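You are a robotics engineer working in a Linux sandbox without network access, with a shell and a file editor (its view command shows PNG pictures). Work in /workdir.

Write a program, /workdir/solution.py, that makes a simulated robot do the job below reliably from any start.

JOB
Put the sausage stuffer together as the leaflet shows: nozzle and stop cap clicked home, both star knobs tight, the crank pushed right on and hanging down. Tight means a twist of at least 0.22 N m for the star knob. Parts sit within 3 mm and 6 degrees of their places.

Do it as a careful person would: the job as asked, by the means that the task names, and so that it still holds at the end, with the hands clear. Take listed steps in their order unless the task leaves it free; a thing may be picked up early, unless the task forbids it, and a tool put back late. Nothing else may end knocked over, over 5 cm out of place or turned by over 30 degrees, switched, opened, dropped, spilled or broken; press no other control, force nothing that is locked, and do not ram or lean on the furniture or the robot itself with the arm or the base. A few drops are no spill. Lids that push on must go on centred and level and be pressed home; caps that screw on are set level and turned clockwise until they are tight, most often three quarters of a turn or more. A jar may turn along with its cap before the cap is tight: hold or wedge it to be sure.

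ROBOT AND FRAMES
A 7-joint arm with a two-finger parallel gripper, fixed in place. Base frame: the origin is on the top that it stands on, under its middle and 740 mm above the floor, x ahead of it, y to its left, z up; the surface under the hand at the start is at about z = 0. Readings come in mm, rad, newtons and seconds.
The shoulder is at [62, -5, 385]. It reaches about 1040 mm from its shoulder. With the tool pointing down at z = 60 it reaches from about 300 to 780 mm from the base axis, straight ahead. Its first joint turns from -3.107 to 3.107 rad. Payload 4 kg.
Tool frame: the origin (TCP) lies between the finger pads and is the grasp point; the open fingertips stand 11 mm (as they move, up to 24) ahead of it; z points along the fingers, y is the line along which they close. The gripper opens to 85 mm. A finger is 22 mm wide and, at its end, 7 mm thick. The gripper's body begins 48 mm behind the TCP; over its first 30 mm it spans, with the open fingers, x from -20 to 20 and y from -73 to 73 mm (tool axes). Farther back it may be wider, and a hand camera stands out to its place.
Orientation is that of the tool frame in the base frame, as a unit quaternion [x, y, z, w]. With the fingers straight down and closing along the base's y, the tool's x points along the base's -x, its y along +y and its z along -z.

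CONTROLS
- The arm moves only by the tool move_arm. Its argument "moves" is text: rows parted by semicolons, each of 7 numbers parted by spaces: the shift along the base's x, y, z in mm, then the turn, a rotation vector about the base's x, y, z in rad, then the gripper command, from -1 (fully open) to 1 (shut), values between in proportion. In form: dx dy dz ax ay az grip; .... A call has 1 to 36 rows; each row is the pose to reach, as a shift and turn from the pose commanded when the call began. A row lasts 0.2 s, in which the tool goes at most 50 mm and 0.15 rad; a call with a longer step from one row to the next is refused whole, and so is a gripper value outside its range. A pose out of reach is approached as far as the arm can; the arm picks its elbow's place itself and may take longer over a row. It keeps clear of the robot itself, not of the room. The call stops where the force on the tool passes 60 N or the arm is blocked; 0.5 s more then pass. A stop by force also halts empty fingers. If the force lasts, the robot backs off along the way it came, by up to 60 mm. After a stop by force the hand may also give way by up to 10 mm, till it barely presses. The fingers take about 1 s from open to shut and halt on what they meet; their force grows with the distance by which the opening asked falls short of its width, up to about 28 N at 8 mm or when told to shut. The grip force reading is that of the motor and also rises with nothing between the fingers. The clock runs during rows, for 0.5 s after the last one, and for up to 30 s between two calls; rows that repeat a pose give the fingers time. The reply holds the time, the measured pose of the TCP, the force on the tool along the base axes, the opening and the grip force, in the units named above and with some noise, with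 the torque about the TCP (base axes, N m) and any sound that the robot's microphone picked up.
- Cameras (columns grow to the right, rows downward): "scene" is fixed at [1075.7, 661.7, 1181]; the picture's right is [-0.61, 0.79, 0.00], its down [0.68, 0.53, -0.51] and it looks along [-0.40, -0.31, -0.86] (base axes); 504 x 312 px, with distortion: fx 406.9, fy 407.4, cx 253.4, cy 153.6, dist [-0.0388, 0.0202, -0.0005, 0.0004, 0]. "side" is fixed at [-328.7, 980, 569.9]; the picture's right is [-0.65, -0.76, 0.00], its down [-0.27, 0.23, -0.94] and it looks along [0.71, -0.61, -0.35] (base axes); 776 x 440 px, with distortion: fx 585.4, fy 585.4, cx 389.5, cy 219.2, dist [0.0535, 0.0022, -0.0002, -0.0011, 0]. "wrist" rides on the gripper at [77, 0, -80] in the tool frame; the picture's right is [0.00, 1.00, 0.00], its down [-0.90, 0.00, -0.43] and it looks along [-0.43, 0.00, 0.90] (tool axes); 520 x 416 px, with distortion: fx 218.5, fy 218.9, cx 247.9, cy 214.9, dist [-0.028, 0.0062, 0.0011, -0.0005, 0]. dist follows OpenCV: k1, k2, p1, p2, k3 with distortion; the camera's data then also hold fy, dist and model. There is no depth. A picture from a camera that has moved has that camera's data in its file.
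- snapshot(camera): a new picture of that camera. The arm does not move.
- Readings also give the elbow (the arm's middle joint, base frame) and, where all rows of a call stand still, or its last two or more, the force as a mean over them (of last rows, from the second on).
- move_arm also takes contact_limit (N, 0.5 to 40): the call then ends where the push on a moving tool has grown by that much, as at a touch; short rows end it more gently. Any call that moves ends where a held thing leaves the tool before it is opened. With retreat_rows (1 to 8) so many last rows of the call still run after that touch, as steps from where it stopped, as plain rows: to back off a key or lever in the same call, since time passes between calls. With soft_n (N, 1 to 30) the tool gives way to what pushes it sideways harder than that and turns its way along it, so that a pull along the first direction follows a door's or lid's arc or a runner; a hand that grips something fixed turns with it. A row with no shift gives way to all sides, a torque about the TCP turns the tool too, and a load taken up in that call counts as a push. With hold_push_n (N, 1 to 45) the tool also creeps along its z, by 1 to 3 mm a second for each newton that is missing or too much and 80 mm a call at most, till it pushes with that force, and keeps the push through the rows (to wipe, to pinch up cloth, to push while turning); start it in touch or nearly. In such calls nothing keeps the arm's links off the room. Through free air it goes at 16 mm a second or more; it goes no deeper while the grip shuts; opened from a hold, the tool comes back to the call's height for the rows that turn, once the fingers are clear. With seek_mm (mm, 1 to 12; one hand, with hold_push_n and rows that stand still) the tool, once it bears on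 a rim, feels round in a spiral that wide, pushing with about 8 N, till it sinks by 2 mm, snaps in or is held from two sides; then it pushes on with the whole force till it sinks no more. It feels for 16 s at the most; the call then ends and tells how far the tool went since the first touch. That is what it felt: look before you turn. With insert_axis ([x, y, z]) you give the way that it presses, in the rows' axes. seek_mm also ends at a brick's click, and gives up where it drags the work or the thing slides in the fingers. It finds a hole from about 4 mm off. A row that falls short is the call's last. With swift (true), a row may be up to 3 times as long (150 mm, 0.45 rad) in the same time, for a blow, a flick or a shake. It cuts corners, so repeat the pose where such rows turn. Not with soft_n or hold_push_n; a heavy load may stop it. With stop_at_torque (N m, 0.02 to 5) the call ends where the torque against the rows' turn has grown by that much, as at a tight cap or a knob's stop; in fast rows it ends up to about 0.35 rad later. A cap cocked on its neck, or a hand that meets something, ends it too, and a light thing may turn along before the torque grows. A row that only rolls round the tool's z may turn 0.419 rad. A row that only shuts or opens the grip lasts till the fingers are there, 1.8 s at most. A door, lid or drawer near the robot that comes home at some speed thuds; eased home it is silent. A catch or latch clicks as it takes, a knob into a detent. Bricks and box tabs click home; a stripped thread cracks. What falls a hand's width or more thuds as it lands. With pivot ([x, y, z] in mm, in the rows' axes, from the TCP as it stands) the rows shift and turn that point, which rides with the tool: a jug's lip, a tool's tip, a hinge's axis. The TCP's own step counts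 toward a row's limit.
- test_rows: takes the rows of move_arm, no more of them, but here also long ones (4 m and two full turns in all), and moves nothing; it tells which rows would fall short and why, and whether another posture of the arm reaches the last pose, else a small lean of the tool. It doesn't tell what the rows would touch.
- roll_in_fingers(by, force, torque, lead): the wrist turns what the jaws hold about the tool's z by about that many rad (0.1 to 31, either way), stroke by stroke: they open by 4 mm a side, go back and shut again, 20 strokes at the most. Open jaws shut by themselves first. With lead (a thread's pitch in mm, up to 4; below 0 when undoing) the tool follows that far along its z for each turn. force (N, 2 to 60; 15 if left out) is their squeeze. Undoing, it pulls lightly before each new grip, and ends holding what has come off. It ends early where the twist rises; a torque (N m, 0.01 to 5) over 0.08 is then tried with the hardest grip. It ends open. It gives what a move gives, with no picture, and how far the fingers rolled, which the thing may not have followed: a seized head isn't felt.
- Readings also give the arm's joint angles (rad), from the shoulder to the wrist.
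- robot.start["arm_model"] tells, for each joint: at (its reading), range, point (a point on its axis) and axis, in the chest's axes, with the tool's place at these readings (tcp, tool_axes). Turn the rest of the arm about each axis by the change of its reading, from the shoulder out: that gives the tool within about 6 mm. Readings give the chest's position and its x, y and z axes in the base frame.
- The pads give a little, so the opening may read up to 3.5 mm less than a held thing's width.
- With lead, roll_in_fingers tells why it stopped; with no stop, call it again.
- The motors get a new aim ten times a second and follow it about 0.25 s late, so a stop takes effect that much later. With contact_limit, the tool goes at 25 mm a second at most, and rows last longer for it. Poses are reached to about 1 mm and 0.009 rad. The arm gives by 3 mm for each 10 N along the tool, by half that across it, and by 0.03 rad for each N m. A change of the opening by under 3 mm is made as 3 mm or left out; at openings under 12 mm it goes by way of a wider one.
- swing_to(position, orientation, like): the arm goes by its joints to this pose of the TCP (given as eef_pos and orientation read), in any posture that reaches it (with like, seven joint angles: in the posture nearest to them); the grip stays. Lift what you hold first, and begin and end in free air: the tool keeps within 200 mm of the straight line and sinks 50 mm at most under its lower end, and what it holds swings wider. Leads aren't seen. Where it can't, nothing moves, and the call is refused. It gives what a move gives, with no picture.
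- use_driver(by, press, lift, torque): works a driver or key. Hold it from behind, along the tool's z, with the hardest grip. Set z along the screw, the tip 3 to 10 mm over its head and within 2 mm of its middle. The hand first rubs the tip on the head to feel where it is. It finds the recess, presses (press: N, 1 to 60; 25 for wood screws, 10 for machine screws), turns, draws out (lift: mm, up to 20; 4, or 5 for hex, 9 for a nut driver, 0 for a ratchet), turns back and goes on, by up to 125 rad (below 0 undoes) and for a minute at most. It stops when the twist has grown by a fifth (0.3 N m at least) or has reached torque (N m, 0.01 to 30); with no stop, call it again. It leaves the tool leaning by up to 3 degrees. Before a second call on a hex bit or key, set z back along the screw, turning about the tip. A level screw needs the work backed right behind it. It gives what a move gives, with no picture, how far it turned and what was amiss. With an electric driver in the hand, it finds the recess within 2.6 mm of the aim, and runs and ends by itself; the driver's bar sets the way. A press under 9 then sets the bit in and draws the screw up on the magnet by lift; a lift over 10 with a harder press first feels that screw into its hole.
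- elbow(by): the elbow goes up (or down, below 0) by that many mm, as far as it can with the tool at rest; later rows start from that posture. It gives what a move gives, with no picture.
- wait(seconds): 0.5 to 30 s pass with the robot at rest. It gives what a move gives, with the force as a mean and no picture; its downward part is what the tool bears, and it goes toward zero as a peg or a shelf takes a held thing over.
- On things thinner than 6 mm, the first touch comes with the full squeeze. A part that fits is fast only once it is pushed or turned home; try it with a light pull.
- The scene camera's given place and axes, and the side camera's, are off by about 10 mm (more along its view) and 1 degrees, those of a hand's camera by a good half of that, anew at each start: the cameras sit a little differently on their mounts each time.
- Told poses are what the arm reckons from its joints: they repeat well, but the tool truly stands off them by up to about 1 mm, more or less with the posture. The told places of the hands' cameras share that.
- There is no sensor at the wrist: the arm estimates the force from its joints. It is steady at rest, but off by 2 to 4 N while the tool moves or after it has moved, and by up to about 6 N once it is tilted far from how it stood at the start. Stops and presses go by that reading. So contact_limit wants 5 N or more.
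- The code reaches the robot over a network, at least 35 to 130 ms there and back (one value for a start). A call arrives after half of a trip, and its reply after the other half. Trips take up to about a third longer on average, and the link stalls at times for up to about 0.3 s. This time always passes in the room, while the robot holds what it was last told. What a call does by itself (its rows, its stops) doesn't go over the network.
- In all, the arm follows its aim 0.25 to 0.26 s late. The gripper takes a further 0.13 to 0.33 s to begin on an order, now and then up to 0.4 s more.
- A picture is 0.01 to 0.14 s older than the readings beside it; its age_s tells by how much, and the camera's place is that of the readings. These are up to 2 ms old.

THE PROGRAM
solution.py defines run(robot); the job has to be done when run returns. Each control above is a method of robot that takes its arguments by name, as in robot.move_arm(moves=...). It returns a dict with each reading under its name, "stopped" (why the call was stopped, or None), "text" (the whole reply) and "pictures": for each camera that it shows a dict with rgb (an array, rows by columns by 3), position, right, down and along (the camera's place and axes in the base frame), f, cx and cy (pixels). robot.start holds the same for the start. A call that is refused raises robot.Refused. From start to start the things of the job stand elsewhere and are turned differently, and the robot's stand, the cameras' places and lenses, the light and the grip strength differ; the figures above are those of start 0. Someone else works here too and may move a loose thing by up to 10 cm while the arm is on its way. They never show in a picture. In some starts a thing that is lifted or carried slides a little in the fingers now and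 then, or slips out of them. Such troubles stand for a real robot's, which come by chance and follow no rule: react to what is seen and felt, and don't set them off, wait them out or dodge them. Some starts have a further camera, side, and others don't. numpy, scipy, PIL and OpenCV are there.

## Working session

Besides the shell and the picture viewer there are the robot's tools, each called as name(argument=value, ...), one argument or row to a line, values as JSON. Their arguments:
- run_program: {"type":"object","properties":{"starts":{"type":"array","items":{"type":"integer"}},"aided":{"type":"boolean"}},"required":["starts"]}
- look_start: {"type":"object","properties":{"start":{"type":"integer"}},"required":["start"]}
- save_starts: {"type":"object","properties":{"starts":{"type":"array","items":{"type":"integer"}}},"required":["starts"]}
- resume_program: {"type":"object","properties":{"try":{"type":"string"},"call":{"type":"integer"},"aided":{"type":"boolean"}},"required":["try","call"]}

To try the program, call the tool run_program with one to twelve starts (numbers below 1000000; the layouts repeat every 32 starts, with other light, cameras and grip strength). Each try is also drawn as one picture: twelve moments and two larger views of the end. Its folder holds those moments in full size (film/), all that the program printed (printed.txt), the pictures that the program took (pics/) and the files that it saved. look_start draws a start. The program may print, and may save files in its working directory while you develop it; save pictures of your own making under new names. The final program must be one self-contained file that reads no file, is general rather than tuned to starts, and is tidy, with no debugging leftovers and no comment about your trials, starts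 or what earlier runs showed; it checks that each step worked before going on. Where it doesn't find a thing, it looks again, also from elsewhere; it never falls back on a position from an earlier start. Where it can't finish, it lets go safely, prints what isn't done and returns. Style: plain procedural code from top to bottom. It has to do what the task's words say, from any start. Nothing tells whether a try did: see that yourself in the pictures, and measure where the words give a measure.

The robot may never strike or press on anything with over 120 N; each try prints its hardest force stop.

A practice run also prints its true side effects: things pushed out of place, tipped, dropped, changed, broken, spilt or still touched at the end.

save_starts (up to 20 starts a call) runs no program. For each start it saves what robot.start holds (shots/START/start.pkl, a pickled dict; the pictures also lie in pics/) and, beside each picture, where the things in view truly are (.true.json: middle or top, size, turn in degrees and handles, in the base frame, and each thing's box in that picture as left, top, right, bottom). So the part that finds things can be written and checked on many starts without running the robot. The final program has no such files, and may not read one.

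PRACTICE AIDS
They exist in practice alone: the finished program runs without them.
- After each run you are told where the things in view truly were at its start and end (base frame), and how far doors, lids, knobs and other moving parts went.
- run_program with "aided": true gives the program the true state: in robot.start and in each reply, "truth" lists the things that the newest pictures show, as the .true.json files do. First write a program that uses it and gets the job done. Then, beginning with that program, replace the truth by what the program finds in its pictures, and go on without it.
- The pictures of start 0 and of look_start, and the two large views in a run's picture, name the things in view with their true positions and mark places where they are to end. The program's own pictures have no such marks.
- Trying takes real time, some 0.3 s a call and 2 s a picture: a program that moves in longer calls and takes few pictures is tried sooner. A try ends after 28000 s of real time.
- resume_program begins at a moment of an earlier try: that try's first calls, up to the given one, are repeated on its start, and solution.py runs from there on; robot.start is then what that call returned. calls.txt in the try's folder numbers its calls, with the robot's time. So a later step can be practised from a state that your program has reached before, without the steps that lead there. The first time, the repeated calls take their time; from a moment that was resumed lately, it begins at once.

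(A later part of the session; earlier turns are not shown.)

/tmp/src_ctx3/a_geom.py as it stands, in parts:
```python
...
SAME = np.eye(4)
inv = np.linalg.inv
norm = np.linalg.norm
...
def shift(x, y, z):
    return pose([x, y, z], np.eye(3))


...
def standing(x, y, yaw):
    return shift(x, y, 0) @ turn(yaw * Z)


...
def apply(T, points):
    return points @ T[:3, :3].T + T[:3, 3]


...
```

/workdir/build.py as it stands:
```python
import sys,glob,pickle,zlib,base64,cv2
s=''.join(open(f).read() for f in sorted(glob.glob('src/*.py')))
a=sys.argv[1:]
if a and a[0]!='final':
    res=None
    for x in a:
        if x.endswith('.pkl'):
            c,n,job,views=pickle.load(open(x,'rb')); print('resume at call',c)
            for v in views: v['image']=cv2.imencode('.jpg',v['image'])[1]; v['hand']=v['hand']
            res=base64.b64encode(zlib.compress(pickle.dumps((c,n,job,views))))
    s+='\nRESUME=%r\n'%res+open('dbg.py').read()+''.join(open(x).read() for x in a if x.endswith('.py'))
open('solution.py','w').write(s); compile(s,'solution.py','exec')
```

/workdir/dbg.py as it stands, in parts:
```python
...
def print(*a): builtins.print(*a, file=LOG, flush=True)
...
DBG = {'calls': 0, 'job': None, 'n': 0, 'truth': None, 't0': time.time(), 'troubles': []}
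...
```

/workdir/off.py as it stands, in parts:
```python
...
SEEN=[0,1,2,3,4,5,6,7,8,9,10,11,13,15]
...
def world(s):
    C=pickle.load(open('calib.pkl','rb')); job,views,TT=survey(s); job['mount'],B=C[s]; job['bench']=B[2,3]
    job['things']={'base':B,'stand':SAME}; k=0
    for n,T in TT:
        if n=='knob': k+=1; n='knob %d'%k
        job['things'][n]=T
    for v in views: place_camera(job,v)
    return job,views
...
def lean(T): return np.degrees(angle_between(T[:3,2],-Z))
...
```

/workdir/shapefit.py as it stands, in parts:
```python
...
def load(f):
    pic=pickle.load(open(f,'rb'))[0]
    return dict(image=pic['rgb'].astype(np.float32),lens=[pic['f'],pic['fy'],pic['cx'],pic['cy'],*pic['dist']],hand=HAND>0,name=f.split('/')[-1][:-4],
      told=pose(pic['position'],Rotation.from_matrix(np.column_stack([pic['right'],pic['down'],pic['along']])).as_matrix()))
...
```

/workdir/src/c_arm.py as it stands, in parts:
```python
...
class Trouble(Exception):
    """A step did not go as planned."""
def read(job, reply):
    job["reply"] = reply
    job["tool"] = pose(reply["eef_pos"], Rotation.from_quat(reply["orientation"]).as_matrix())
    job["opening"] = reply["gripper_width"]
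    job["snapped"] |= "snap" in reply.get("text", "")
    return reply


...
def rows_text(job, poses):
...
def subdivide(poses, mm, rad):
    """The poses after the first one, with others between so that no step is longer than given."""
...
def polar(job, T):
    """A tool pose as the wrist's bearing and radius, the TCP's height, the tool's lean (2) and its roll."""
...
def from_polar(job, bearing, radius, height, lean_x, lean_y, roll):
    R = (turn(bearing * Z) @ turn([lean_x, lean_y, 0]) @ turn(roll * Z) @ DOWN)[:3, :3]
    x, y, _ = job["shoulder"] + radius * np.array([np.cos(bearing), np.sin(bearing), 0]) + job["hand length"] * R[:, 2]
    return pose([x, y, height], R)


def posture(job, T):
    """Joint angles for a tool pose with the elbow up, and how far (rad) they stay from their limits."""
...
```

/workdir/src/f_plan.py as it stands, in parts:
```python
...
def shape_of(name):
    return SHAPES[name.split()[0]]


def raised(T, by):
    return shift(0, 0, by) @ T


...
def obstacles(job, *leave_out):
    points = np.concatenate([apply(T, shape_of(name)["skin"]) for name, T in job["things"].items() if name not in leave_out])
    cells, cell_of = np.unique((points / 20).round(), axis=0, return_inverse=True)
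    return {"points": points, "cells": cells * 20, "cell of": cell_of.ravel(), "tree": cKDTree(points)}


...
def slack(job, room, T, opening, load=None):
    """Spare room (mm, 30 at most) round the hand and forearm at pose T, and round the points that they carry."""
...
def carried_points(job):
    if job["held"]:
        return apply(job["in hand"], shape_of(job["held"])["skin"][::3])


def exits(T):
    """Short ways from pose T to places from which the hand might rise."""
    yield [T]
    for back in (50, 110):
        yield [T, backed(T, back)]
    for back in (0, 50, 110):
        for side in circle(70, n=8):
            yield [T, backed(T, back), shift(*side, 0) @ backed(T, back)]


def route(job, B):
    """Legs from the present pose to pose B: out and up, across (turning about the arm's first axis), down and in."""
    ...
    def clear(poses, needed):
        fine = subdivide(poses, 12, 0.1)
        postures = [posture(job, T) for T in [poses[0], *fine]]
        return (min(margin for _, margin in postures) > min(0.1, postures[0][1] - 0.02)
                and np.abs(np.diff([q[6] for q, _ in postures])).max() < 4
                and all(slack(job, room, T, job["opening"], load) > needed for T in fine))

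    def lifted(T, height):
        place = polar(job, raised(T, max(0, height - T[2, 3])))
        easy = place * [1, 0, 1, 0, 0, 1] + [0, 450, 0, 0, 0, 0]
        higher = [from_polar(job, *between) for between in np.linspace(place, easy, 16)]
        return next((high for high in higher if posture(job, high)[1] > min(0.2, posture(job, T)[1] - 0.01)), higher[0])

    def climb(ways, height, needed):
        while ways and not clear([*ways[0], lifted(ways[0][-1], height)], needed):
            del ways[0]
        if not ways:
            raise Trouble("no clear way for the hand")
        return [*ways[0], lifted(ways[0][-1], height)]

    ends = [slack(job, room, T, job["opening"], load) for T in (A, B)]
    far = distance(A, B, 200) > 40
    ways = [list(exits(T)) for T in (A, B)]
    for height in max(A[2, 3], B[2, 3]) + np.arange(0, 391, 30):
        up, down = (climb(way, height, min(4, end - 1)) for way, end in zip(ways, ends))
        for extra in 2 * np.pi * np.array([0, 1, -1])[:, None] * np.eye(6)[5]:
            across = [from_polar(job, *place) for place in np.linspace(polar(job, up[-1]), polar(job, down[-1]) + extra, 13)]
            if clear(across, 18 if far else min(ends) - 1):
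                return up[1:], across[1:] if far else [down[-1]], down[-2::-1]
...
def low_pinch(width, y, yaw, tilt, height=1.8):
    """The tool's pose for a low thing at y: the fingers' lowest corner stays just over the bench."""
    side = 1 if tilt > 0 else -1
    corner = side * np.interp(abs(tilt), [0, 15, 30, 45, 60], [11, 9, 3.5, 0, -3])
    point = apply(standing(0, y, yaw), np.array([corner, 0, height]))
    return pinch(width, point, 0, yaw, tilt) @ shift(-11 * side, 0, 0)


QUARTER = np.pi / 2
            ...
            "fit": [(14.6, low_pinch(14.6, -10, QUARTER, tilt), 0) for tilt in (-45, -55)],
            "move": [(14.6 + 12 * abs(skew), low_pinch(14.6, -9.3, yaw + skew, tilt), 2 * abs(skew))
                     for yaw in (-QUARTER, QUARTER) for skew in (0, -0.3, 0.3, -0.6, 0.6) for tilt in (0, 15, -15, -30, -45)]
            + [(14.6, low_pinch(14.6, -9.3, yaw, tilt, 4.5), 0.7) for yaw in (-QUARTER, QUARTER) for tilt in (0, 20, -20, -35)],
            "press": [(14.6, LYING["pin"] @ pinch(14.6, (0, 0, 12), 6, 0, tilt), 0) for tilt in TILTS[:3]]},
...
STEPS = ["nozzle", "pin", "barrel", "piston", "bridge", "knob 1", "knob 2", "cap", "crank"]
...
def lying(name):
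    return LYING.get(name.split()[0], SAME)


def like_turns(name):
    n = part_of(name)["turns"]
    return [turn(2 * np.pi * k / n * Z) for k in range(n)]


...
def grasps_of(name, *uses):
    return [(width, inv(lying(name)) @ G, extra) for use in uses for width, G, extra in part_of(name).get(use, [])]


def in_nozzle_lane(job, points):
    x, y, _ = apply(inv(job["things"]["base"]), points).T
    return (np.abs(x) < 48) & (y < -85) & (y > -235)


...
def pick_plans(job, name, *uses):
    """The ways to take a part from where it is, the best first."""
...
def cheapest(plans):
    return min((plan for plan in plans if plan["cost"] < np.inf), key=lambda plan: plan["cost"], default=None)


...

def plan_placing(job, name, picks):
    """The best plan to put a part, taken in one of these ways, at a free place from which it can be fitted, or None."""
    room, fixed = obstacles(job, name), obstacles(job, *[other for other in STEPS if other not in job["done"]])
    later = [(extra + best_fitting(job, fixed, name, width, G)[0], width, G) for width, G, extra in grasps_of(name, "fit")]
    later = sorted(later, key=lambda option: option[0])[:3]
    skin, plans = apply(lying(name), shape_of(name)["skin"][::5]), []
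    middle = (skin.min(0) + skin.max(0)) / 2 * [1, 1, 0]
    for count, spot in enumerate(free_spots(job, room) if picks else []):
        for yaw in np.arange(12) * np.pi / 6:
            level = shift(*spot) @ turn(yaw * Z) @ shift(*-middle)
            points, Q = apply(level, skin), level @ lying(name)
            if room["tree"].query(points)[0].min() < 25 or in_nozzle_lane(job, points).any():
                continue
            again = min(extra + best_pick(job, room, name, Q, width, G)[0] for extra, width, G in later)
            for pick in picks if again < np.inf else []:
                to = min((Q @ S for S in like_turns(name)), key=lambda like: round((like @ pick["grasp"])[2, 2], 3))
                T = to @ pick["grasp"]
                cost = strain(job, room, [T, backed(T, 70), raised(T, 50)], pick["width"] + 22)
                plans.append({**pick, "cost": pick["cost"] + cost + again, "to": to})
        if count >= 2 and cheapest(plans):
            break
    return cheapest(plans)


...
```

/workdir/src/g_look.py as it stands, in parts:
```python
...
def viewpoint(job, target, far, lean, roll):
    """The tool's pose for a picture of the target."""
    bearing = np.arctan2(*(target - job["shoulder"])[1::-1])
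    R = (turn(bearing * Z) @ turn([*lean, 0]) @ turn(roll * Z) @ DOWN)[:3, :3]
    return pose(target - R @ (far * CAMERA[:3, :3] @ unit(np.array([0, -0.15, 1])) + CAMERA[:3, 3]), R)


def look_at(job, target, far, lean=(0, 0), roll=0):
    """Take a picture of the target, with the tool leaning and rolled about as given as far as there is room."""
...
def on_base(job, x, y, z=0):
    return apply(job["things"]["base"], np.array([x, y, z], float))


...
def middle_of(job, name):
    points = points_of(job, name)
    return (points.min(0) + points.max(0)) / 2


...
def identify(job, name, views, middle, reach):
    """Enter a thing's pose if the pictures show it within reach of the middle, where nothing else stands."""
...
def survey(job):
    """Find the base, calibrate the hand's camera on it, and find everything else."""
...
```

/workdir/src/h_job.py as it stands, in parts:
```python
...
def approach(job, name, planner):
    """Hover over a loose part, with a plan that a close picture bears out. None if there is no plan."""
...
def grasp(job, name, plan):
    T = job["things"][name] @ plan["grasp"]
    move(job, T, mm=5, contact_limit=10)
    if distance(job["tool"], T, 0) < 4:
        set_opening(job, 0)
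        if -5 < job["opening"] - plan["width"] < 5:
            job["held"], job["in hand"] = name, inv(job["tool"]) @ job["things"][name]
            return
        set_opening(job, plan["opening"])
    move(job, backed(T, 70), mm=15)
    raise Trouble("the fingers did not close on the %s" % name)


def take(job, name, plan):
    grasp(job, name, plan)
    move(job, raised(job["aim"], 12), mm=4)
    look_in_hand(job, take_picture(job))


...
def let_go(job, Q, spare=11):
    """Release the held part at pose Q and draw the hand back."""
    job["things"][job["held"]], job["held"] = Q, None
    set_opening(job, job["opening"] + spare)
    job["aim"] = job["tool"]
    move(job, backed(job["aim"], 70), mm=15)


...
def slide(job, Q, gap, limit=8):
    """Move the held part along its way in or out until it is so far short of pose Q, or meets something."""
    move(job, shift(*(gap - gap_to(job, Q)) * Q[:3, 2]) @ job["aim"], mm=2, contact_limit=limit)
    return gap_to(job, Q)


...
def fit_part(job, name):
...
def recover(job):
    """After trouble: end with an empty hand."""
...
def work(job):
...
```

```bash
cd /workdir; python3 - <<'E'
def sub(f,a,b,n=1):
    s=open(f).read(); assert s.count(a)==n,(f,a,s.count(a)); open(f,'w').write(s.replace(a,b))
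P='src/f_plan.py'
sub(P,'''                to = min((Q @ S for S in like_turns(name)), key=lambda like: round((like @ pick["grasp"])[2, 2], 3))
''','''                to = level_fingers(name, Q, pick["grasp"])
''')
sub(P,'''def plan_placing(job, name, picks):''','''def level_fingers(name, Q, G):
    """The like pose to Q at which grasp G comes from above with both fingers equally high."""
    return min((Q @ S for S in like_turns(name)), key=lambda P: round(abs((P @ G)[2, 1]), 3) + ((P @ G)[2, 2] > 0))


def plan_placing(job, name, picks):''')
sub(P,'''[(14.6 + 12 * abs(skew), low_pinch(14.6, -9.3, yaw + skew, tilt), 2 * abs(skew))
                     for yaw in (-QUARTER, QUARTER) for skew in (0, -0.3, 0.3, -0.6, 0.6) for tilt in (0, 15, -15, -30, -45)]
            + [(14.6, low_pinch(14.6, -9.3, yaw, tilt, 4.5), 0.7) for yaw in (-QUARTER, QUARTER) for tilt in (0, 20, -20, -35)],''',
'''[(14.6 + 12 * abs(skew), low_pinch(14.6, -9.3, yaw + skew, tilt, height), 2 * abs(skew) + height / 4)
                     for yaw in (-QUARTER, QUARTER) for skew in (0, -0.3, 0.3, -0.6, 0.6)
                     for tilt in (0, 15, -15, 28, -30, -45) for height in (1.8, 4.5)],''')
sub('src/h_job.py','''        if -5 < job["opening"] - plan["width"] < 5:''','''        if min(width for width, _, _ in grasps_of(name, "fit", "move")) - 4 < job["opening"] < plan["width"] + 5:''')
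E
cat > t3.py <<'E'
from off import *
for s in sys.argv[1:]:
    job,B=pickle.load(open('/tmp/fail%s.pkl'%s,'rb')); A=job['aim']; room=obstacles(job,job['held']); load=carried_points(job); Bi=inv(job['things']['base'])
    print(s,job['held'],job['opening'],'A',apply(Bi,A[:3,3]).round(),polar(job,A).round(2),'B',apply(Bi,B[:3,3]).round(),polar(job,B).round(2))
    for T in (A,B):
        print([ (round(slack(job,room,raised(T,h),job['opening'],load),1), round(posture(job,raised(T,h))[1],2)) for h in range(0,400,40)]); print(posture(job,T)[0].round(2), (Bi@T)[:3,2].round(2))
E
export OMP_NUM_THREADS=1; python3 t3.py 10 13;  (python3 t2.py 11 > /tmp/a.txt 2>&1 &  python3 t2.py 13 > /tmp/b.txt 2>&1; wait); cat /tmp/a.txt /tmp/b.txt
```

```text
10 crank 22.2 A [-318. -142.   33.] [-3.3000e-01  2.8372e+02  3.2230e+01 -9.4000e-01  1.8000e-01 -1.7600e+00] B [  12. -109.  191.] [-7.7000e-01  6.5620e+02  1.9067e+02  4.4000e-01  4.2000e-01 -8.0000e-01]
[(np.float64(8.8), np.float64(0.29)), (30, np.float64(0.23)), (30, np.float64(0.18)), (30, np.float64(0.11)), (30, np.float64(-0.04)), (30, np.float64(0.04)), (30, np.float64(0.15)), (30, np.float64(0.19)), (30, np.float64(0.24)), (30, np.float64(0.31))]
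[-0.33  1.29  0.    2.24  1.66  0.94  2.66] [-0.41 -0.71 -0.57]
[(np.float64(13.0), np.float64(0.47)), (np.float64(13.0), np.float64(0.4)), (np.float64(13.0), np.float64(0.32)), (30, np.float64(0.23)), (30, np.float64(0.13)), (30, np.float64(0.02)), (30, np.float64(-0.12)), (30, np.float64(-0.35)), (30, np.float64(-0.38)), (30, np.float64(-0.42))]
[-0.77  1.09  0.    0.93 -0.43  1.58 -0.71] [ 0.    0.57 -0.82]
13 pin 14.6 A [-187.  -60.   33.] [-1.5000e+00  2.8135e+02  3.2580e+01  9.6000e-01 -6.0000e-02  1.5000e+00] B [  7. -87. 117.] [-8.5000e-01  6.3758e+02  1.1689e+02  5.1000e-01  3.4000e-01 -9.8000e-01]
[(np.float64(8.8), np.float64(0.28)), (30, np.float64(0.22)), (30, np.float64(0.17)), (30, np.float64(0.12)), (30, np.float64(-0.03)), (30, np.float64(0.03)), (30, np.float64(0.15)), (30, np.float64(0.18)), (30, np.float64(0.23)), (30, np.float64(0.3))]
[-1.5   1.3   0.    2.25 -1.9   1.04 -2.67] [ 0.82  0.   -0.57]
[(np.float64(12.9), np.float64(0.7)), (30, np.float64(0.65)), (30, np.float64(0.58)), (30, np.float64(0.51)), (30, np.float64(0.44)), (30, np.float64(0.35)), (30, np.float64(0.26)), (30, np.float64(0.16)), (30, np.float64(0.04)), (30, np.float64(-0.11))]
[-0.85  1.15  0.    1.05 -0.51  1.34 -0.76] [ 0.15  0.55 -0.82]
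11 (cap 0) noz 0>0 (piston 12) (pin 28) pin 45>45 bar 7>7 pis 0>0 (bridge 36) bri 0>0 kno 0>0 (knob 2 24) kno 0>0 cap 0>0 (crank 12) cra 55>35 42s
13 (cap 0) noz 24>24 (pin 15) pin 45>45 bar 7>7 pis 0>0 bri 0>0 kno 0>0 (knob 2 24) kno 0>0 cap 0>0 (crank 36) cra 55>35 35s
```

```bash
cd /workdir; python3 - <<'E'
s=open('src/f_plan.py').read()
a=s.index('    def lifted(T, height):'); b=s.index('    ends = [slack(')
s=s[:a]+'''    def climb(ways, height, needed):
        while ways:
            place = polar(job, raised(ways[0][-1], max(0, height - ways[0][-1][2, 3])))
            easy = place * [1, 0, 1, 0, 0, 1] + [0, 450, 0, 0, 0, 0]
            for share in (0, 0.06, 0.12, 0.2, 0.3, 0.45, 0.7, 1):
                way = [*ways[0], from_polar(job, *place + share * (easy - place))]
                if posture(job, way[-1])[1] > min(0.2, posture(job, way[-2])[1] - 0.01) and clear(way, needed):
                    return way
            del ways[0]
        raise Trouble("no clear way for the hand")

'''+s[b:]
s=s.replace('''    yield [T]
    for back in (50, 110):''','''    yield [T]
    yield [T, raised(T, 60)]
    for back in (50, 110):''')
open('src/f_plan.py','w').write(s)
E
cat > dry.py <<'E'
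# dry run of the planning logic on made-up layouts: python3 dry.py seed...
from off import *
import builtins
if not os.path.exists('worlds.pkl'):
    W={}
    for s in SEEN:
        job,views=world(s); W[s]={k:v for k,v in job.items() if k not in('robot','reply')}
    pickle.dump(W,open('worlds.pkl','wb'))
W=pickle.load(open('worlds.pkl','rb'))
def layout(seed):
    import copy
    if seed<16: return {**copy.deepcopy(W[seed]),'barred':[]}
    r=np.random.default_rng(seed); job=copy.deepcopy(W[r.choice(SEEN)]); B=job['things']['base']; old=job['things']; job['barred']=[]
    pool=[apply(inv(w['things']['base']),middle_of(w,n))[:2] for w in W.values() for n in STEPS]
    job['things']={k:old[k] for k in('base','stand','leaflet','block')}
    for n in ['rest','bridge','barrel','piston','crank','pin','knob 1','knob 2','cap']:
        tree=obstacles(job)['tree']; mid=apply(lying(n),shape_of(n)['skin']); mid=(mid.min(0)+mid.max(0))/2*[1,1,0]
        for k in range(2000):
            p=pool[r.integers(len(pool))]*[r.choice([-1,1]),1]+r.normal(size=2)*15
            T=B@standing(*p,r.uniform(0,6.28))@shift(*-mid)@lying(n); rad=norm((T[:3,3]-job['shoulder'])[:2])
            if not (270 if n!='rest' else 330)<rad<(860 if n in('crank','knob 1','knob 2','cap') else 800): continue
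            if n=='rest' and in_nozzle_lane(job,apply(T,shape_of(n)['skin'])).any(): continue
            if tree.query(apply(T,shape_of(n)['skin']))[0].min()>(25 if n=='rest' else 12): break
        job['things'][n]=T
        if n=='rest': job['things']['nozzle']=T@inv(old['rest'])@old['nozzle']
    return job
LINE=[]
def colour_at(views,colours,points): return np.ones(points.shape[:-1])
def move(job,*poses,**k): job['aim']=job['tool']=poses[-1]; return True
def settle(job,*a): pass
def raise_elbow(job): pass
def set_opening(job,w): job['opening']=min(w,85)
def take_picture(job): return {'tool':job['tool']}
def look_over(job,name): look_at(job,middle_of(job,name),340)
def refine(job,name,view,T,*a): return T
def stuffer_offset(*a): return SAME
def look_at_seat(job,name): return 0
def grasp(job,name,plan):
    job['aim']=job['tool']=job['things'][name]@plan['grasp']; job['opening']=plan['width']; job['held']=name; job['in hand']=inv(plan['grasp'])
    LINE.append('%s%.0f'%(name[:3],lean(job['tool'])))
def press(job,Q,*a,**k): job['snapped']=True; return slide(job,Q,0)
def screw(job,Q,by): let_go(job,Q); return True
_sd=set_down
def set_down(job,Q): LINE[-1]='('+LINE[-1]+')'; _sd(job,Q)
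def print(*a): LINE.append('!'+a[-1].args[0][:22]+'!')
if __name__=='__main__':
  for seed in map(int,sys.argv[1:]):
    job=layout(seed); job['survey']=[]; job['reply']={'text':''}; LINE.clear(); t0=time.time(); ok='ok'
    job['aim']=job['tool']=viewpoint(job,on_base(job,0,-30),480,(0,0),0)
    try: work(job)
    except Trouble: ok='FAIL'; pickle.dump(job,open('/tmp/dry%d.pkl'%seed,'wb'))
    builtins.print(seed,ok,' '.join(LINE),'%.0fs'%(time.time()-t0),flush=True)
E
export OMP_NUM_THREADS=1; python3 dry.py 10 100
```

```text
Traceback (most recent call last):
  File "/workdir/dry.py", line 50, in <module>
    try: work(job)
         ~~~~^^^^^
  File "<string>", line 1459, in work
  File "<string>", line 1448, in keep_trying
  File "<string>", line 1406, in fit_part
  File "<string>", line 1294, in fetch
  File "<string>", line 1144, in look_over
  File "<string>", line 1039, in look_at
  File "<string>", line 1018, in travel
  File "<string>", line 321, in raise_elbow
KeyError: 'elbow'
```

```bash
cd /workdir; cat > x1.py <<'E'
def work(job):
    survey(job)
    rng = np.random.default_rng(int(abs(job['things']['base'][0, 3]) * 1000))
    TN = {'pin': 'locking pin', 'knob': 'star knob', 'cap': 'round stop cap', 'bridge': 'gearbox bridge'}
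    for name in ['crank', 'knob 1', 'cap', 'knob 2', 'nozzle', 'pin', 'bridge', 'piston', 'barrel']:
        try:
            print('==', name)
            look_over(job, name)
            plan = approach(job, name, lambda job, name: cheapest([{**p, 'to': SAME} for p in pick_plans(job, name, 'fit', 'move')]))
            if plan is None: print('no plan'); continue
            take(job, name, plan)
            up, across, down = route(job, from_polar(job, np.arctan2(*(on_base(job, 0, -60) - job['shoulder'])[1::-1]), 450, 330, 0, 0, 0))
            fine = subdivide([job['aim'], *up, *across], 40, 0.12); k = int(rng.integers(0, 7)); rows = rows_text(job, fine[:k + 3]).split('; ')
            g = min(1 - (job['opening'] + 12) / 42.5, 1)
            rows = rows[:k] + [' '.join(r.split()[:6] + ['%.3f' % max(g, -1)]) for r in rows[k:]]
            read(job, job['robot'].move_arm(moves='; '.join(rows))); job['aim'] = job['tool']; job['grip'] = max(g, -1)
            job['things'][name], job['held'] = job['tool'] @ job['in hand'], None
            settle(job, 2); place = middle_of(job, name); h = place[2]; place = place * [1, 1, 0]; del job['things'][name]
            views = [look_at(job, place, 400, lean, roll) for lean, roll in (((0.3, 0), -1), ((0, 0), 0), ((-0.3, 0), 1))]
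            tr = [t for t in DBG['truth'] or [] if t['name'] == TN.get(name.split()[0], 'stuffer ' + name)]
            t = min(tr, key=lambda t: norm(np.array(t['centre'][:2]) - place[:2]), default=None)
            print('DROP', name, 'h %.0f' % h, 'pics', views[-1]['n'], t and ((np.array(t['centre']) - place).round().tolist(), t['size']))
            pickle.dump((name, place, [v['n'] for v in views], t), open('drop_%s.pkl' % name.replace(' ', ''), 'wb'))
            if not identify(job, name, views, place, 300) and t: job['things']['knob 9' + name] = standing(*t['centre'][:2], 0); job['things']['crank 9' + name] = standing(*t['centre'][:2], 0)
        except Trouble as e:
            print('Trouble', e)
            if job['held']: job['held'] = None; job['things'].pop(name, None); set_opening(job, 60)
    job['done'] = ['x']
def look_over(job, name): look_at(job, middle_of(job, name), 340)
E
python3 build.py debug x1.py; export OMP_NUM_THREADS=1; cp -r src /tmp/src_dry; (nohup python3 dry.py $(seq 101 135) > /tmp/dry_a.txt 2>&1 &) ; (nohup python3 dry.py 0 1 2 3 4 6 7 8 9 11 13 15 $(seq 136 158) > /tmp/dry_b.txt 2>&1 &); sleep 5
```

```text
(no output)
```

```bash
cd /workdir; pkill -f dry.py; sed -i 's/^from off import \*$/exec(open("off.py").read())/' dry.py; export OMP_NUM_THREADS=1; python3 dry.py 10 100;  (nohup python3 dry.py $(seq 101 135) > /tmp/dry_a.txt 2>&1 &) ; (nohup python3 dry.py 0 1 2 3 4 6 7 8 9 11 13 15 $(seq 136 158) > /tmp/dry_b.txt 2>&1 &); sleep 5
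```

```text
10 FAIL (pin0) noz24 pin45 bar7 pis24 (bri24) bri0 kno0 kno0 kno0 kno0 kno0 cap0 (cra12) !no clear way for the h! !no clear way for the h! !no clear way for the h! !no clear way for the h! !no clear way for the h! !no clear way for the h! 29s
100 FAIL (bar7) noz12 (pin15) pin45 bar7 pis12 bri0 kno0 kno0 kno0 kno0 kno0 (cap24) cap0 (cra0) !no clear way for the h! !no clear way for the h! !no clear way for the h! !no clear way for the h! !no clear way for the h! !no clear way for the h! 38s
```

```bash
cd /workdir; pkill -f dry.py; cat > t3.py <<'E'
exec(open('dry.py').read().split("if __name__")[0])
import traceback
print=builtins.print
for s in sys.argv[1:]:
    job=pickle.load(open('/tmp/dry%s.pkl'%s,'rb')); Bi=inv(job['things']['base']); name=[n for n in STEPS if n not in job['done']][0]
    _r=route
    def route(job,B):
        try: return _r(job,B)
        except Trouble:
            A=job['aim']; room=obstacles(job,job['held']); load=carried_points(job)
            print(s,job['held'],job['opening'],'A',apply(Bi,A[:3,3]).round(),polar(job,A).round(2).tolist(),'B',apply(Bi,B[:3,3]).round(),polar(job,B).round(2).tolist())
            for T in (A,B):
                print([ '%.0f/%.2f'%(slack(job,room,raised(T,h),job['opening'],load), posture(job,raised(T,h))[1]) for h in range(0,400,40)]); print(posture(job,T)[0].round(2), (Bi@T)[:3,2].round(2))
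            raise
    try:
        recover(job); fit_part(job,name)
    except Trouble: print(traceback.format_exc()[-900:])
    route=_r
print(job['limits'].round(2).tolist())
E
OMP_NUM_THREADS=1 python3 t3.py 10 100 | grep -v "^    "
```

```text
10 None 40 A [-333. -201.  274.] [-1.24, 391.81, 273.57, -0.0, 0.0, -0.0] B [-289.  -92.   65.] [-0.14, 300.07, 64.38, -0.89, 0.36, -1.95]
['30/0.64', '30/0.71', '30/0.79', '30/0.77', '30/0.64', '30/0.52', '30/0.39', '28/0.26', '-12/0.12', '-52/-0.04']
[-1.24  0.35  0.    1.89  0.    0.9   0.  ] [-0.  0. -1.]
['30/0.26', '30/0.17', '30/0.06', '30/-0.08', '30/0.05', '30/0.19', '30/0.23', '30/0.28', '30/0.34', '30/0.41']
[-0.14  1.18  0.    2.25  1.4   0.88  2.79] [-0.41 -0.71 -0.57]
Traceback (most recent call last):
  File "/workdir/t3.py", line 16, in <module>
  File "<string>", line 1406, in fit_part
  File "<string>", line 1299, in fetch
  File "<string>", line 1210, in approach
  File "<string>", line 1200, in hover
  File "<string>", line 1009, in travel
  File "/workdir/t3.py", line 8, in route
  File "<string>", line 806, in route
  File "<string>", line 806, in <genexpr>
  File "<string>", line 800, in climb
Trouble: no clear way for the hand

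100 None 40 A [-333. -201.  274.] [-1.24, 391.81, 273.57, -0.0, 0.0, -0.0] B [-289.  -92.   65.] [-0.14, 300.07, 64.38, -0.89, 0.36, -1.95]
['30/0.64', '30/0.71', '30/0.79', '30/0.77', '30/0.64', '30/0.52', '30/0.39', '28/0.26', '-12/0.12', '-52/-0.04']
[-1.24  0.35  0.    1.89  0.    0.9   0.  ] [-0.  0. -1.]
['30/0.26', '30/0.17', '30/0.06', '30/-0.08', '30/0.05', '30/0.19', '30/0.23', '30/0.28', '30/0.34', '30/0.41']
[-0.14  1.18  0.    2.25  1.4   0.88  2.79] [-0.41 -0.71 -0.57]
Traceback (most recent call last):
  File "/workdir/t3.py", line 16, in <module>
  File "<string>", line 1406, in fit_part
  File "<string>", line 1299, in fetch
  File "<string>", line 1210, in approach
  File "<string>", line 1200, in hover
  File "<string>", line 1009, in travel
  File "/workdir/t3.py", line 8, in route
  File "<string>", line 806, in route
  File "<string>", line 806, in <genexpr>
  File "<string>", line 800, in climb
Trouble: no clear way for the hand

[[-3.05, 3.05], [-2.2, 2.2], [-3.05, 3.05], [0.03, 2.53], [-3.05, 3.05], [-2.04, 2.04], [-3.05, 3.05]]
```

```bash
cd /workdir; python3 - <<'E'
s=open('t3.py').read()
s=s.replace("            raise\n","""            global slack,posture,subdivide
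            _s=subdivide
            def subdivide(poses,*a):
                f=_s(poses,*a)
                if len(poses)==13 and abs(polar(job,poses[0])[5]-polar(job,poses[-1])[5])<9:
                    print(' across z%.0f'%poses[0][2,3],polar(job,poses[-1]).round(2).tolist(),' '.join('%.0f/%.2f'%(slack(job,room,T,job['opening'],load),posture(job,T)[1]) for T in poses[::2]))
                return f
            try: _r(job,B)
            except Trouble: pass
            subdivide=_s
            raise
""")
open('t3.py','w').write(s)
E
OMP_NUM_THREADS=1 python3 t3.py 10 | grep "across" | awk 'NR%3==1'
```

```text
  File "/workdir/t3.py", line 14
    global slack,posture,subdivide
    ^^^^^^^^^^^^^^^^^^^^^^^^^^^^^^
SyntaxError: name 'posture' is used prior to global declaration
```

```bash
cd /workdir; sed -i 's/global slack,posture,subdivide/global subdivide/' t3.py; OMP_NUM_THREADS=1 python3 t3.py 10 | grep "across" | head -12
```

```text
(no output)
```

```bash
cd /workdir; sed -i 's/if len(poses)==13 and .*:/if len(poses)==2 and len(f)>10:/; s/for T in poses\[::2\]))/for T in f[::4]), posture(job,f[len(f)\/\/2])[0].round(2))/' t3.py; OMP_NUM_THREADS=1 python3 t3.py 10 | grep "across" | head -9
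```

```text
 across z64 [-0.14, 300.07, 273.57, -0.89, 0.36, -1.95] 30/0.24 30/0.12 30/-0.02 30/0.01 30/0.19 [-0.14  0.82  0.    2.35  1.2   0.95  3.12]
 across z64 [-0.14, 309.06, 273.57, -0.84, 0.34, -1.95] 30/0.24 30/0.10 30/-0.06 30/0.07 30/0.23 [-0.14  0.79  0.    2.33  1.18  0.94 -3.12]
 across z64 [-0.14, 318.06, 273.57, -0.78, 0.31, -1.95] 30/0.23 30/0.08 30/-0.07 30/0.14 30/0.27 [-0.14  0.77  0.    2.32  1.15  0.92 -3.07]
 across z64 [-0.14, 330.05, 273.57, -0.71, 0.29, -1.95] 30/0.23 30/0.07 30/-0.04 30/0.18 30/0.30 [-0.14  0.76  0.    2.3   1.12  0.89 -3.04]
 across z64 [-0.14, 345.05, 273.57, -0.62, 0.25, -1.95] 30/0.22 30/0.03 30/0.03 30/0.27 30/0.36 [-0.13  0.73  0.    2.27  1.06  0.87 -2.97]
 across z64 [-0.14, 367.54, 273.57, -0.49, 0.2, -1.95] 30/0.22 30/0.01 30/0.07 30/0.32 30/0.41 30/0.50 [-0.13  0.69  0.    2.23  0.98  0.84 -2.86]
 across z64 [-0.14, 405.02, 273.57, -0.27, 0.11, -1.95] 30/0.22 30/-0.00 30/0.08 30/0.33 30/0.44 30/0.54 30/0.64 [-0.12  0.63  0.    2.15  0.79  0.81 -2.66]
 across z64 [-0.14, 450.0, 273.57, 0.0, 0.0, -1.95] 30/0.22 30/0.01 30/0.06 14/0.30 -1/0.46 10/0.54 16/0.63 30/0.72 30/0.81 [-0.1   0.6   0.    2.05  0.6   0.78 -2.49]
```

```bash
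cd /workdir; python3 - <<'E'
s=open('src/f_plan.py').read()
a=s.index('    def climb(ways'); b=s.index('    ends = [slack(')
s=s[:a]+'''    def climb(ways, height, needed):
        while ways:
            low, (joints, margin) = polar(job, ways[0][-1]), posture(job, ways[0][-1])
            over = np.r_[low[:2], max(height, low[2]), low[3:]]
            easy = np.r_[low[0], 450, over[2], 0, 0, low[5] - 0.7 * joints[6]]
            for share in (0, 0.06, 0.12, 0.2, 0.3, 0.45, 0.7, 1):
                way = ways[0] + [from_polar(job, *place) for place in np.linspace(low, over + share * (easy - over), 3)[1:]]
                if posture(job, way[-1])[1] > min(0.2, margin - 0.01) and clear(way, needed):
                    return way
            del ways[0]
        raise Trouble("no clear way for the hand")

'''+s[b:]
open('src/f_plan.py','w').write(s)
E
export OMP_NUM_THREADS=1; python3 dry.py 10; python3 build.py debug x1.py;  (nohup python3 dry.py $(seq 100 135) > /tmp/dry_a.txt 2>&1 &) ; (nohup python3 dry.py 0 1 2 3 4 6 7 8 9 11 13 15 $(seq 136 158) > /tmp/dry_b.txt 2>&1 &); sleep 5
```

```text
10 ok (pin0) noz24 pin45 bar7 pis24 (bri24) bri0 kno0 kno0 kno0 kno0 kno0 cap0 (cra12) cra55 23s
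```

run_program(
  starts=[32,33,34,35,36,38,39,46],
  aided=true,
)

```text
start 32: the program ran to its end; ended at 612 s after 459 calls; force stops 0; side effects: none; picture: runs/017_start32/film.png
truly, at the start (base frame, mm): locking pin middle [836.0, 199.0, 8.0], turned 61.0 degrees; stuffer barrel middle [616.0, 103.0, 50.0], turned -4.0 degrees; stuffer piston middle [707.0, 231.0, 89.0], turned 49.0 degrees; gearbox bridge middle [378.0, 113.0, 22.0], turned -2.0 degrees; stuffer crank middle [233.0, 163.0, 29.0], turned 116.0 degrees; stuffer nozzle middle [369.0, 378.0, 26.0], turned -76.0 degrees; star knob middle [341.0, 214.0, 15.0], turned -101.0 degrees; star knob middle [354.0, 287.0, 15.0], turned 116.0 degrees; round stop cap middle [808.0, 268.0, 14.0], turned -2.0 degrees; leaflet middle [556.0, -83.0, 133.0], turned 176.0 degrees
truly, at the end (base frame, mm): locking pin middle [823.0, 187.0, 8.0], turned -99.0 degrees; stuffer barrel middle [611.0, 78.0, 50.0], turned 0.0 degrees; stuffer piston middle [720.0, 238.0, 89.0], turned 52.0 degrees; gearbox bridge middle [375.0, 101.0, 22.0], turned 3.0 degrees; stuffer crank middle [312.0, 125.0, 11.0], turned 94.0 degrees; stuffer nozzle middle [370.0, 378.0, 26.0], turned -75.0 degrees; star knob middle [268.0, 443.0, 15.0], turned 121.0 degrees; star knob middle [438.0, 43.0, 16.0], turned 75.0 degrees; round stop cap middle [814.0, 302.0, 15.0], turned -21.0 degrees; pin block middle [700.0, 370.0, 20.0], turned 180.0 degrees; leaflet middle [556.0, -83.0, 133.0], turned 176.0 degrees; nozzle rest middle [373.0, 379.0, 13.0], turned -166.0 degrees
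done: ['x'] troubles 0 [] sim 612 s
calls 459 pictures 62 real 911 s

start 33: the program ran to its end; ended at 640 s after 452 calls; force stops 0; side effects: none; picture: runs/017_start33/film.png
truly, at the start (base frame, mm): locking pin middle [435.0, -335.0, 8.0], turned -93.0 degrees; stuffer barrel middle [307.0, -145.0, 50.0], turned 120.0 degrees; stuffer piston middle [145.0, -368.0, 89.0], turned 35.0 degrees; gearbox bridge middle [651.0, -134.0, 22.0], turned -102.0 degrees; stuffer crank middle [783.0, -167.0, 29.0], turned -166.0 degrees; stuffer nozzle middle [797.0, -306.0, 26.0], turned 70.0 degrees; star knob middle [550.0, -398.0, 15.0], turned 126.0 degrees; star knob middle [643.0, -367.0, 15.0], turned -87.0 degrees; round stop cap middle [388.0, -403.0, 14.0], turned 169.0 degrees; leaflet middle [379.0, 81.0, 133.0], turned 0.0 degrees
truly, at the end (base frame, mm): locking pin middle [372.0, -319.0, 8.0], turned 86.0 degrees; stuffer barrel middle [162.0, -42.0, 45.0], turned 179.0 degrees; stuffer piston middle [147.0, -367.0, 89.0], turned 34.0 degrees; gearbox bridge middle [660.0, -132.0, 22.0], turned -104.0 degrees; stuffer crank middle [855.0, -170.0, 11.0], turned 38.0 degrees; stuffer nozzle middle [1071.0, -252.0, 11.0], turned 69.0 degrees; star knob middle [519.0, -341.0, 15.0], turned -82.0 degrees; star knob middle [797.0, -159.0, 15.0], turned -19.0 degrees; round stop cap middle [478.0, -334.0, 14.0], turned 125.0 degrees; leaflet middle [383.0, 105.0, 133.0], turned -5.0 degrees; pin block middle [300.0, -370.0, 20.0], turned 0.0 degrees
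done: ['x'] troubles 0 [] sim 639 s
calls 452 pictures 62 real 870 s

start 34: the program ran to its end; ended at 612 s after 455 calls; force stops 0; side effects: stuffer piston was dropped, not set down; stuffer crank was dropped, not set down; stuffer bridge was dropped, not set down; picture: runs/017_start34/film.png
truly, at the start (base frame, mm): locking pin middle [164.0, -205.0, 8.0], turned 16.0 degrees; stuffer barrel middle [323.0, -51.0, 50.0], turned 137.0 degrees; stuffer piston middle [609.0, -282.0, 89.0], turned 124.0 degrees; gearbox bridge middle [731.0, -51.0, 22.0], turned -6.0 degrees; stuffer crank middle [874.0, 50.0, 29.0], turned 118.0 degrees; stuffer nozzle middle [758.0, -293.0, 26.0], turned 99.0 degrees; star knob middle [711.0, -170.0, 15.0], turned -4.0 degrees; star knob middle [776.0, -173.0, 15.0], turned 52.0 degrees; round stop cap middle [236.0, -292.0, 14.0], turned 29.0 degrees; pin block middle [350.0, -270.0, 20.0], turned 0.0 degrees
truly, at the end (base frame, mm): locking pin middle [183.0, -316.0, 8.0], turned 10.0 degrees; stuffer barrel middle [387.0, -39.0, 50.0], turned 136.0 degrees; stuffer piston middle [654.0, -138.0, 23.0], turned -177.0 degrees; gearbox bridge middle [726.0, 20.0, 43.0], turned -6.0 degrees; stuffer crank middle [756.0, 248.0, 13.0], turned -123.0 degrees; stuffer nozzle middle [761.0, -272.0, 25.0], turned -60.0 degrees; star knob middle [747.0, -217.0, 15.0], turned 82.0 degrees; star knob middle [764.0, -96.0, 15.0], turned -62.0 degrees; round stop cap middle [395.0, -162.0, 15.0], turned -126.0 degrees; leaflet middle [567.0, 169.0, 133.0], turned -3.0 degrees; pin block middle [350.0, -270.0, 20.0], turned 0.0 degrees
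done: ['x'] troubles 0 [] sim 612 s
calls 455 pictures 62 real 886 s

start 35: the program ran to its end; ended at 634 s after 446 calls; force stops 0; side effects: stuffer barrel was dropped, not set down; stuffer piston was dropped, not set down; stuffer bridge was dropped, not set down; picture: runs/017_start35/film.png
truly, at the start (base frame, mm): locking pin middle [205.0, -220.0, 8.0], turned 35.0 degrees; stuffer barrel middle [118.0, -359.0, 50.0], turned 24.0 degrees; stuffer piston middle [371.0, -120.0, 89.0], turned -140.0 degrees; gearbox bridge middle [566.0, -117.0, 22.0], turned -17.0 degrees; stuffer crank middle [797.0, -317.0, 29.0], turned -170.0 degrees; stuffer nozzle middle [660.0, -305.0, 26.0], turned 98.0 degrees; star knob middle [596.0, -226.0, 15.0], turned 136.0 degrees; star knob middle [788.0, -133.0, 15.0], turned 17.0 degrees; round stop cap middle [317.0, -293.0, 14.0], turned -147.0 degrees; leaflet middle [548.0, 89.0, 133.0], turned 8.0 degrees
truly, at the end (base frame, mm): locking pin middle [174.0, -178.0, 8.0], turned 33.0 degrees; stuffer barrel middle [83.0, -377.0, 50.0], turned 21.0 degrees; stuffer piston middle [304.0, -251.0, 23.0], turned 131.0 degrees; gearbox bridge middle [564.0, -112.0, 22.0], turned -22.0 degrees; stuffer crank middle [856.0, -319.0, 11.0], turned 22.0 degrees; stuffer nozzle middle [803.0, -348.0, 15.0], turned 10.0 degrees; star knob middle [677.0, -221.0, 16.0], turned -1.0 degrees; star knob middle [780.0, -206.0, 15.0], turned -38.0 degrees; round stop cap middle [237.0, -349.0, 13.0], turned -80.0 degrees; pin block middle [300.0, -370.0, 20.0], turned 0.0 degrees
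done: ['x'] troubles 0 [] sim 634 s
calls 446 pictures 62 real 875 s

start 36: the program ran to its end; ended at 587 s after 441 calls; force stops 0; side effects: stuffer nozzle on the floor; stuffer piston was dropped, not set down; stuffer bridge was dropped, not set down; stuffer crank was dropped, not set down; picture: runs/017_start36/film.png
truly, at the start (base frame, mm): locking pin middle [315.0, -71.0, 8.0], turned -145.0 degrees; stuffer barrel middle [484.0, 316.0, 50.0], turned -138.0 degrees; stuffer piston middle [340.0, -196.0, 89.0], turned 88.0 degrees; gearbox bridge middle [636.0, 382.0, 22.0], turned 35.0 degrees; stuffer crank middle [759.0, 481.0, 29.0], turned 39.0 degrees; stuffer nozzle middle [730.0, 159.0, 26.0], turned 142.0 degrees; star knob middle [624.0, 209.0, 15.0], turned -143.0 degrees; star knob middle [712.0, 295.0, 15.0], turned -75.0 degrees; round stop cap middle [392.0, 27.0, 14.0], turned -71.0 degrees; leaflet middle [246.0, 385.0, 133.0], turned 50.0 degrees
truly, at the end (base frame, mm): locking pin middle [267.0, -26.0, 8.0], turned -128.0 degrees; stuffer barrel middle [442.0, 349.0, 50.0], turned -142.0 degrees; stuffer piston middle [329.0, -274.0, 23.0], turned 165.0 degrees; gearbox bridge middle [605.0, 370.0, 22.0], turned 3.0 degrees; stuffer crank middle [635.0, 525.0, 11.0], turned 155.0 degrees; stuffer nozzle middle [1039.0, 167.0, -725.0], turned 113.0 degrees; star knob middle [612.0, 207.0, 15.0], turned -149.0 degrees; star knob middle [793.0, 210.0, 15.0], turned 133.0 degrees; round stop cap middle [414.0, -137.0, 15.0], turned -11.0 degrees; leaflet middle [246.0, 385.0, 133.0], turned 50.0 degrees
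done: ['x'] troubles 0 [] sim 587 s
calls 441 pictures 62 real 833 s

start 38: the program ran to its end; ended at 605 s after 444 calls; force stops 0; side effects: stuffer knob on the floor; stuffer barrel was dropped, not set down; stuffer crank was dropped, not set down; stuffer piston was dropped, not set down; picture: runs/017_start38/film.png
truly, at the start (base frame, mm): locking pin middle [399.0, -62.0, 8.0], turned -43.0 degrees; stuffer barrel middle [234.0, -91.0, 50.0], turned -86.0 degrees; stuffer piston middle [252.0, -219.0, 89.0], turned 109.0 degrees; gearbox bridge middle [784.0, -28.0, 22.0], turned 114.0 degrees; stuffer crank middle [846.0, -199.0, 29.0], turned -61.0 degrees; stuffer nozzle middle [710.0, -348.0, 26.0], turned 67.0 degrees; star knob middle [563.0, -145.0, 15.0], turned 31.0 degrees; star knob middle [608.0, -235.0, 15.0], turned -94.0 degrees; round stop cap middle [162.0, -287.0, 14.0], turned 22.0 degrees; pin block middle [250.0, -320.0, 20.0], turned 0.0 degrees; nozzle rest middle [707.0, -346.0, 13.0], turned -24.0 degrees
truly, at the end (base frame, mm): locking pin middle [356.0, -109.0, 9.0], turned -47.0 degrees; stuffer barrel middle [281.0, -113.0, 50.0], turned -87.0 degrees; stuffer piston middle [127.0, -240.0, 23.0], turned 89.0 degrees; gearbox bridge middle [780.0, -24.0, 22.0], turned 115.0 degrees; stuffer crank middle [859.0, -141.0, 11.0], turned 72.0 degrees; stuffer nozzle middle [696.0, -317.0, 17.0], turned 155.0 degrees; star knob middle [570.0, -353.0, 15.0], turned -134.0 degrees; star knob middle [475.0, -408.0, -725.0], turned 118.0 degrees; round stop cap middle [71.0, -312.0, 15.0], turned -173.0 degrees; leaflet middle [374.0, 141.0, 133.0], turned 0.0 degrees; pin block middle [250.0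, -320.0, 20.0], turned 0.0 degrees
done: ['x'] troubles 0 [] sim 605 s
calls 444 pictures 62 real 846 s

start 39: the program ran to its end; ended at 613 s after 435 calls; force stops 0; side effects: stuffer stop on the floor; stuffer piston was dropped, not set down; stuffer crank was dropped, not set down; stuffer bridge was dropped, not set down; stuffer barrel was dropped, not set down; picture: runs/017_start39/film.png
truly, at the start (base frame, mm): locking pin middle [36.0, -322.0, 8.0], turned -173.0 degrees; stuffer barrel middle [342.0, -116.0, 50.0], turned -171.0 degrees; stuffer piston middle [213.0, -235.0, 89.0], turned -90.0 degrees; gearbox bridge middle [536.0, -103.0, 22.0], turned 66.0 degrees; stuffer crank middle [790.0, -123.0, 29.0], turned -47.0 degrees; stuffer nozzle middle [541.0, -415.0, 26.0], turned 77.0 degrees; star knob middle [526.0, -308.0, 15.0], turned -116.0 degrees; star knob middle [722.0, -293.0, 15.0], turned -150.0 degrees; round stop cap middle [315.0, -456.0, 14.0], turned -161.0 degrees; leaflet middle [352.0, 110.0, 133.0], turned 1.0 degrees
truly, at the end (base frame, mm): locking pin middle [-4.0, -133.0, 7.0], turned 7.0 degrees; stuffer barrel middle [480.0, -181.0, 49.0], turned -114.0 degrees; stuffer piston middle [257.0, -376.0, 23.0], turned 164.0 degrees; gearbox bridge middle [542.0, -103.0, 22.0], turned 64.0 degrees; stuffer crank middle [815.0, -156.0, 11.0], turned 153.0 degrees; stuffer nozzle middle [549.0, -415.0, 29.0], turned -122.0 degrees; star knob middle [478.0, -377.0, 16.0], turned 177.0 degrees; star knob middle [798.0, -235.0, 15.0], turned 54.0 degrees; round stop cap middle [183.0, -1105.0, -727.0], turned -16.0 degrees; leaflet middle [352.0, 110.0, 133.0], turned 1.0 degrees
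done: ['x'] troubles 0 [] sim 613 s
calls 435 pictures 62 real 913 s

start 46: the program ran to its end; ended at 611 s after 450 calls; force stops 0; side effects: stuffer pin on the floor; stuffer barrel on the floor; stuffer knob on the floor; stuffer bridge was dropped, not set down; stuffer barrel was dropped, not set down; stuffer piston was dropped, not set down; picture: runs/017_start46/film.png
truly, at the start (base frame, mm): locking pin middle [438.0, -427.0, 8.0], turned 159.0 degrees; stuffer barrel middle [275.0, -235.0, 50.0], turned -150.0 degrees; stuffer piston middle [352.0, -396.0, 89.0], turned 121.0 degrees; gearbox bridge middle [591.0, -125.0, 22.0], turned 80.0 degrees; stuffer crank middle [775.0, -204.0, 29.0], turned 173.0 degrees; stuffer nozzle middle [674.0, -413.0, 26.0], turned 99.0 degrees; star knob middle [559.0, -336.0, 15.0], turned -38.0 degrees; star knob middle [593.0, -264.0, 15.0], turned 36.0 degrees; round stop cap middle [165.0, -431.0, 14.0], turned 93.0 degrees; leaflet middle [394.0, 104.0, 133.0], turned 0.0 degrees
truly, at the end (base frame, mm): locking pin middle [490.0, -815.0, -732.0], turned -22.0 degrees; stuffer barrel middle [-840.0, 175.0, -696.0], turned 130.0 degrees; stuffer piston middle [365.0, -381.0, 89.0], turned 125.0 degrees; gearbox bridge middle [591.0, -127.0, 22.0], turned 79.0 degrees; stuffer crank middle [781.0, -239.0, 29.0], turned 148.0 degrees; stuffer nozzle middle [603.0, -424.0, 22.0], turned 104.0 degrees; star knob middle [-917.0, -2003.0, -724.0], turned 175.0 degrees; star knob middle [530.0, -314.0, 15.0], turned -119.0 degrees; round stop cap middle [57.0, -467.0, 14.0], turned 92.0 degrees; leaflet middle [394.0, 104.0, 133.0], turned 0.0 degrees; pin block middle [250.0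, -370.0, 20.0], turned 0.0 degrees; nozzle rest middle [670.0, -413.0, 13.0], turned 9.0 degrees
done: ['x'] troubles 0 [] sim 611 s
calls 450 pictures 62 real 911 s
```

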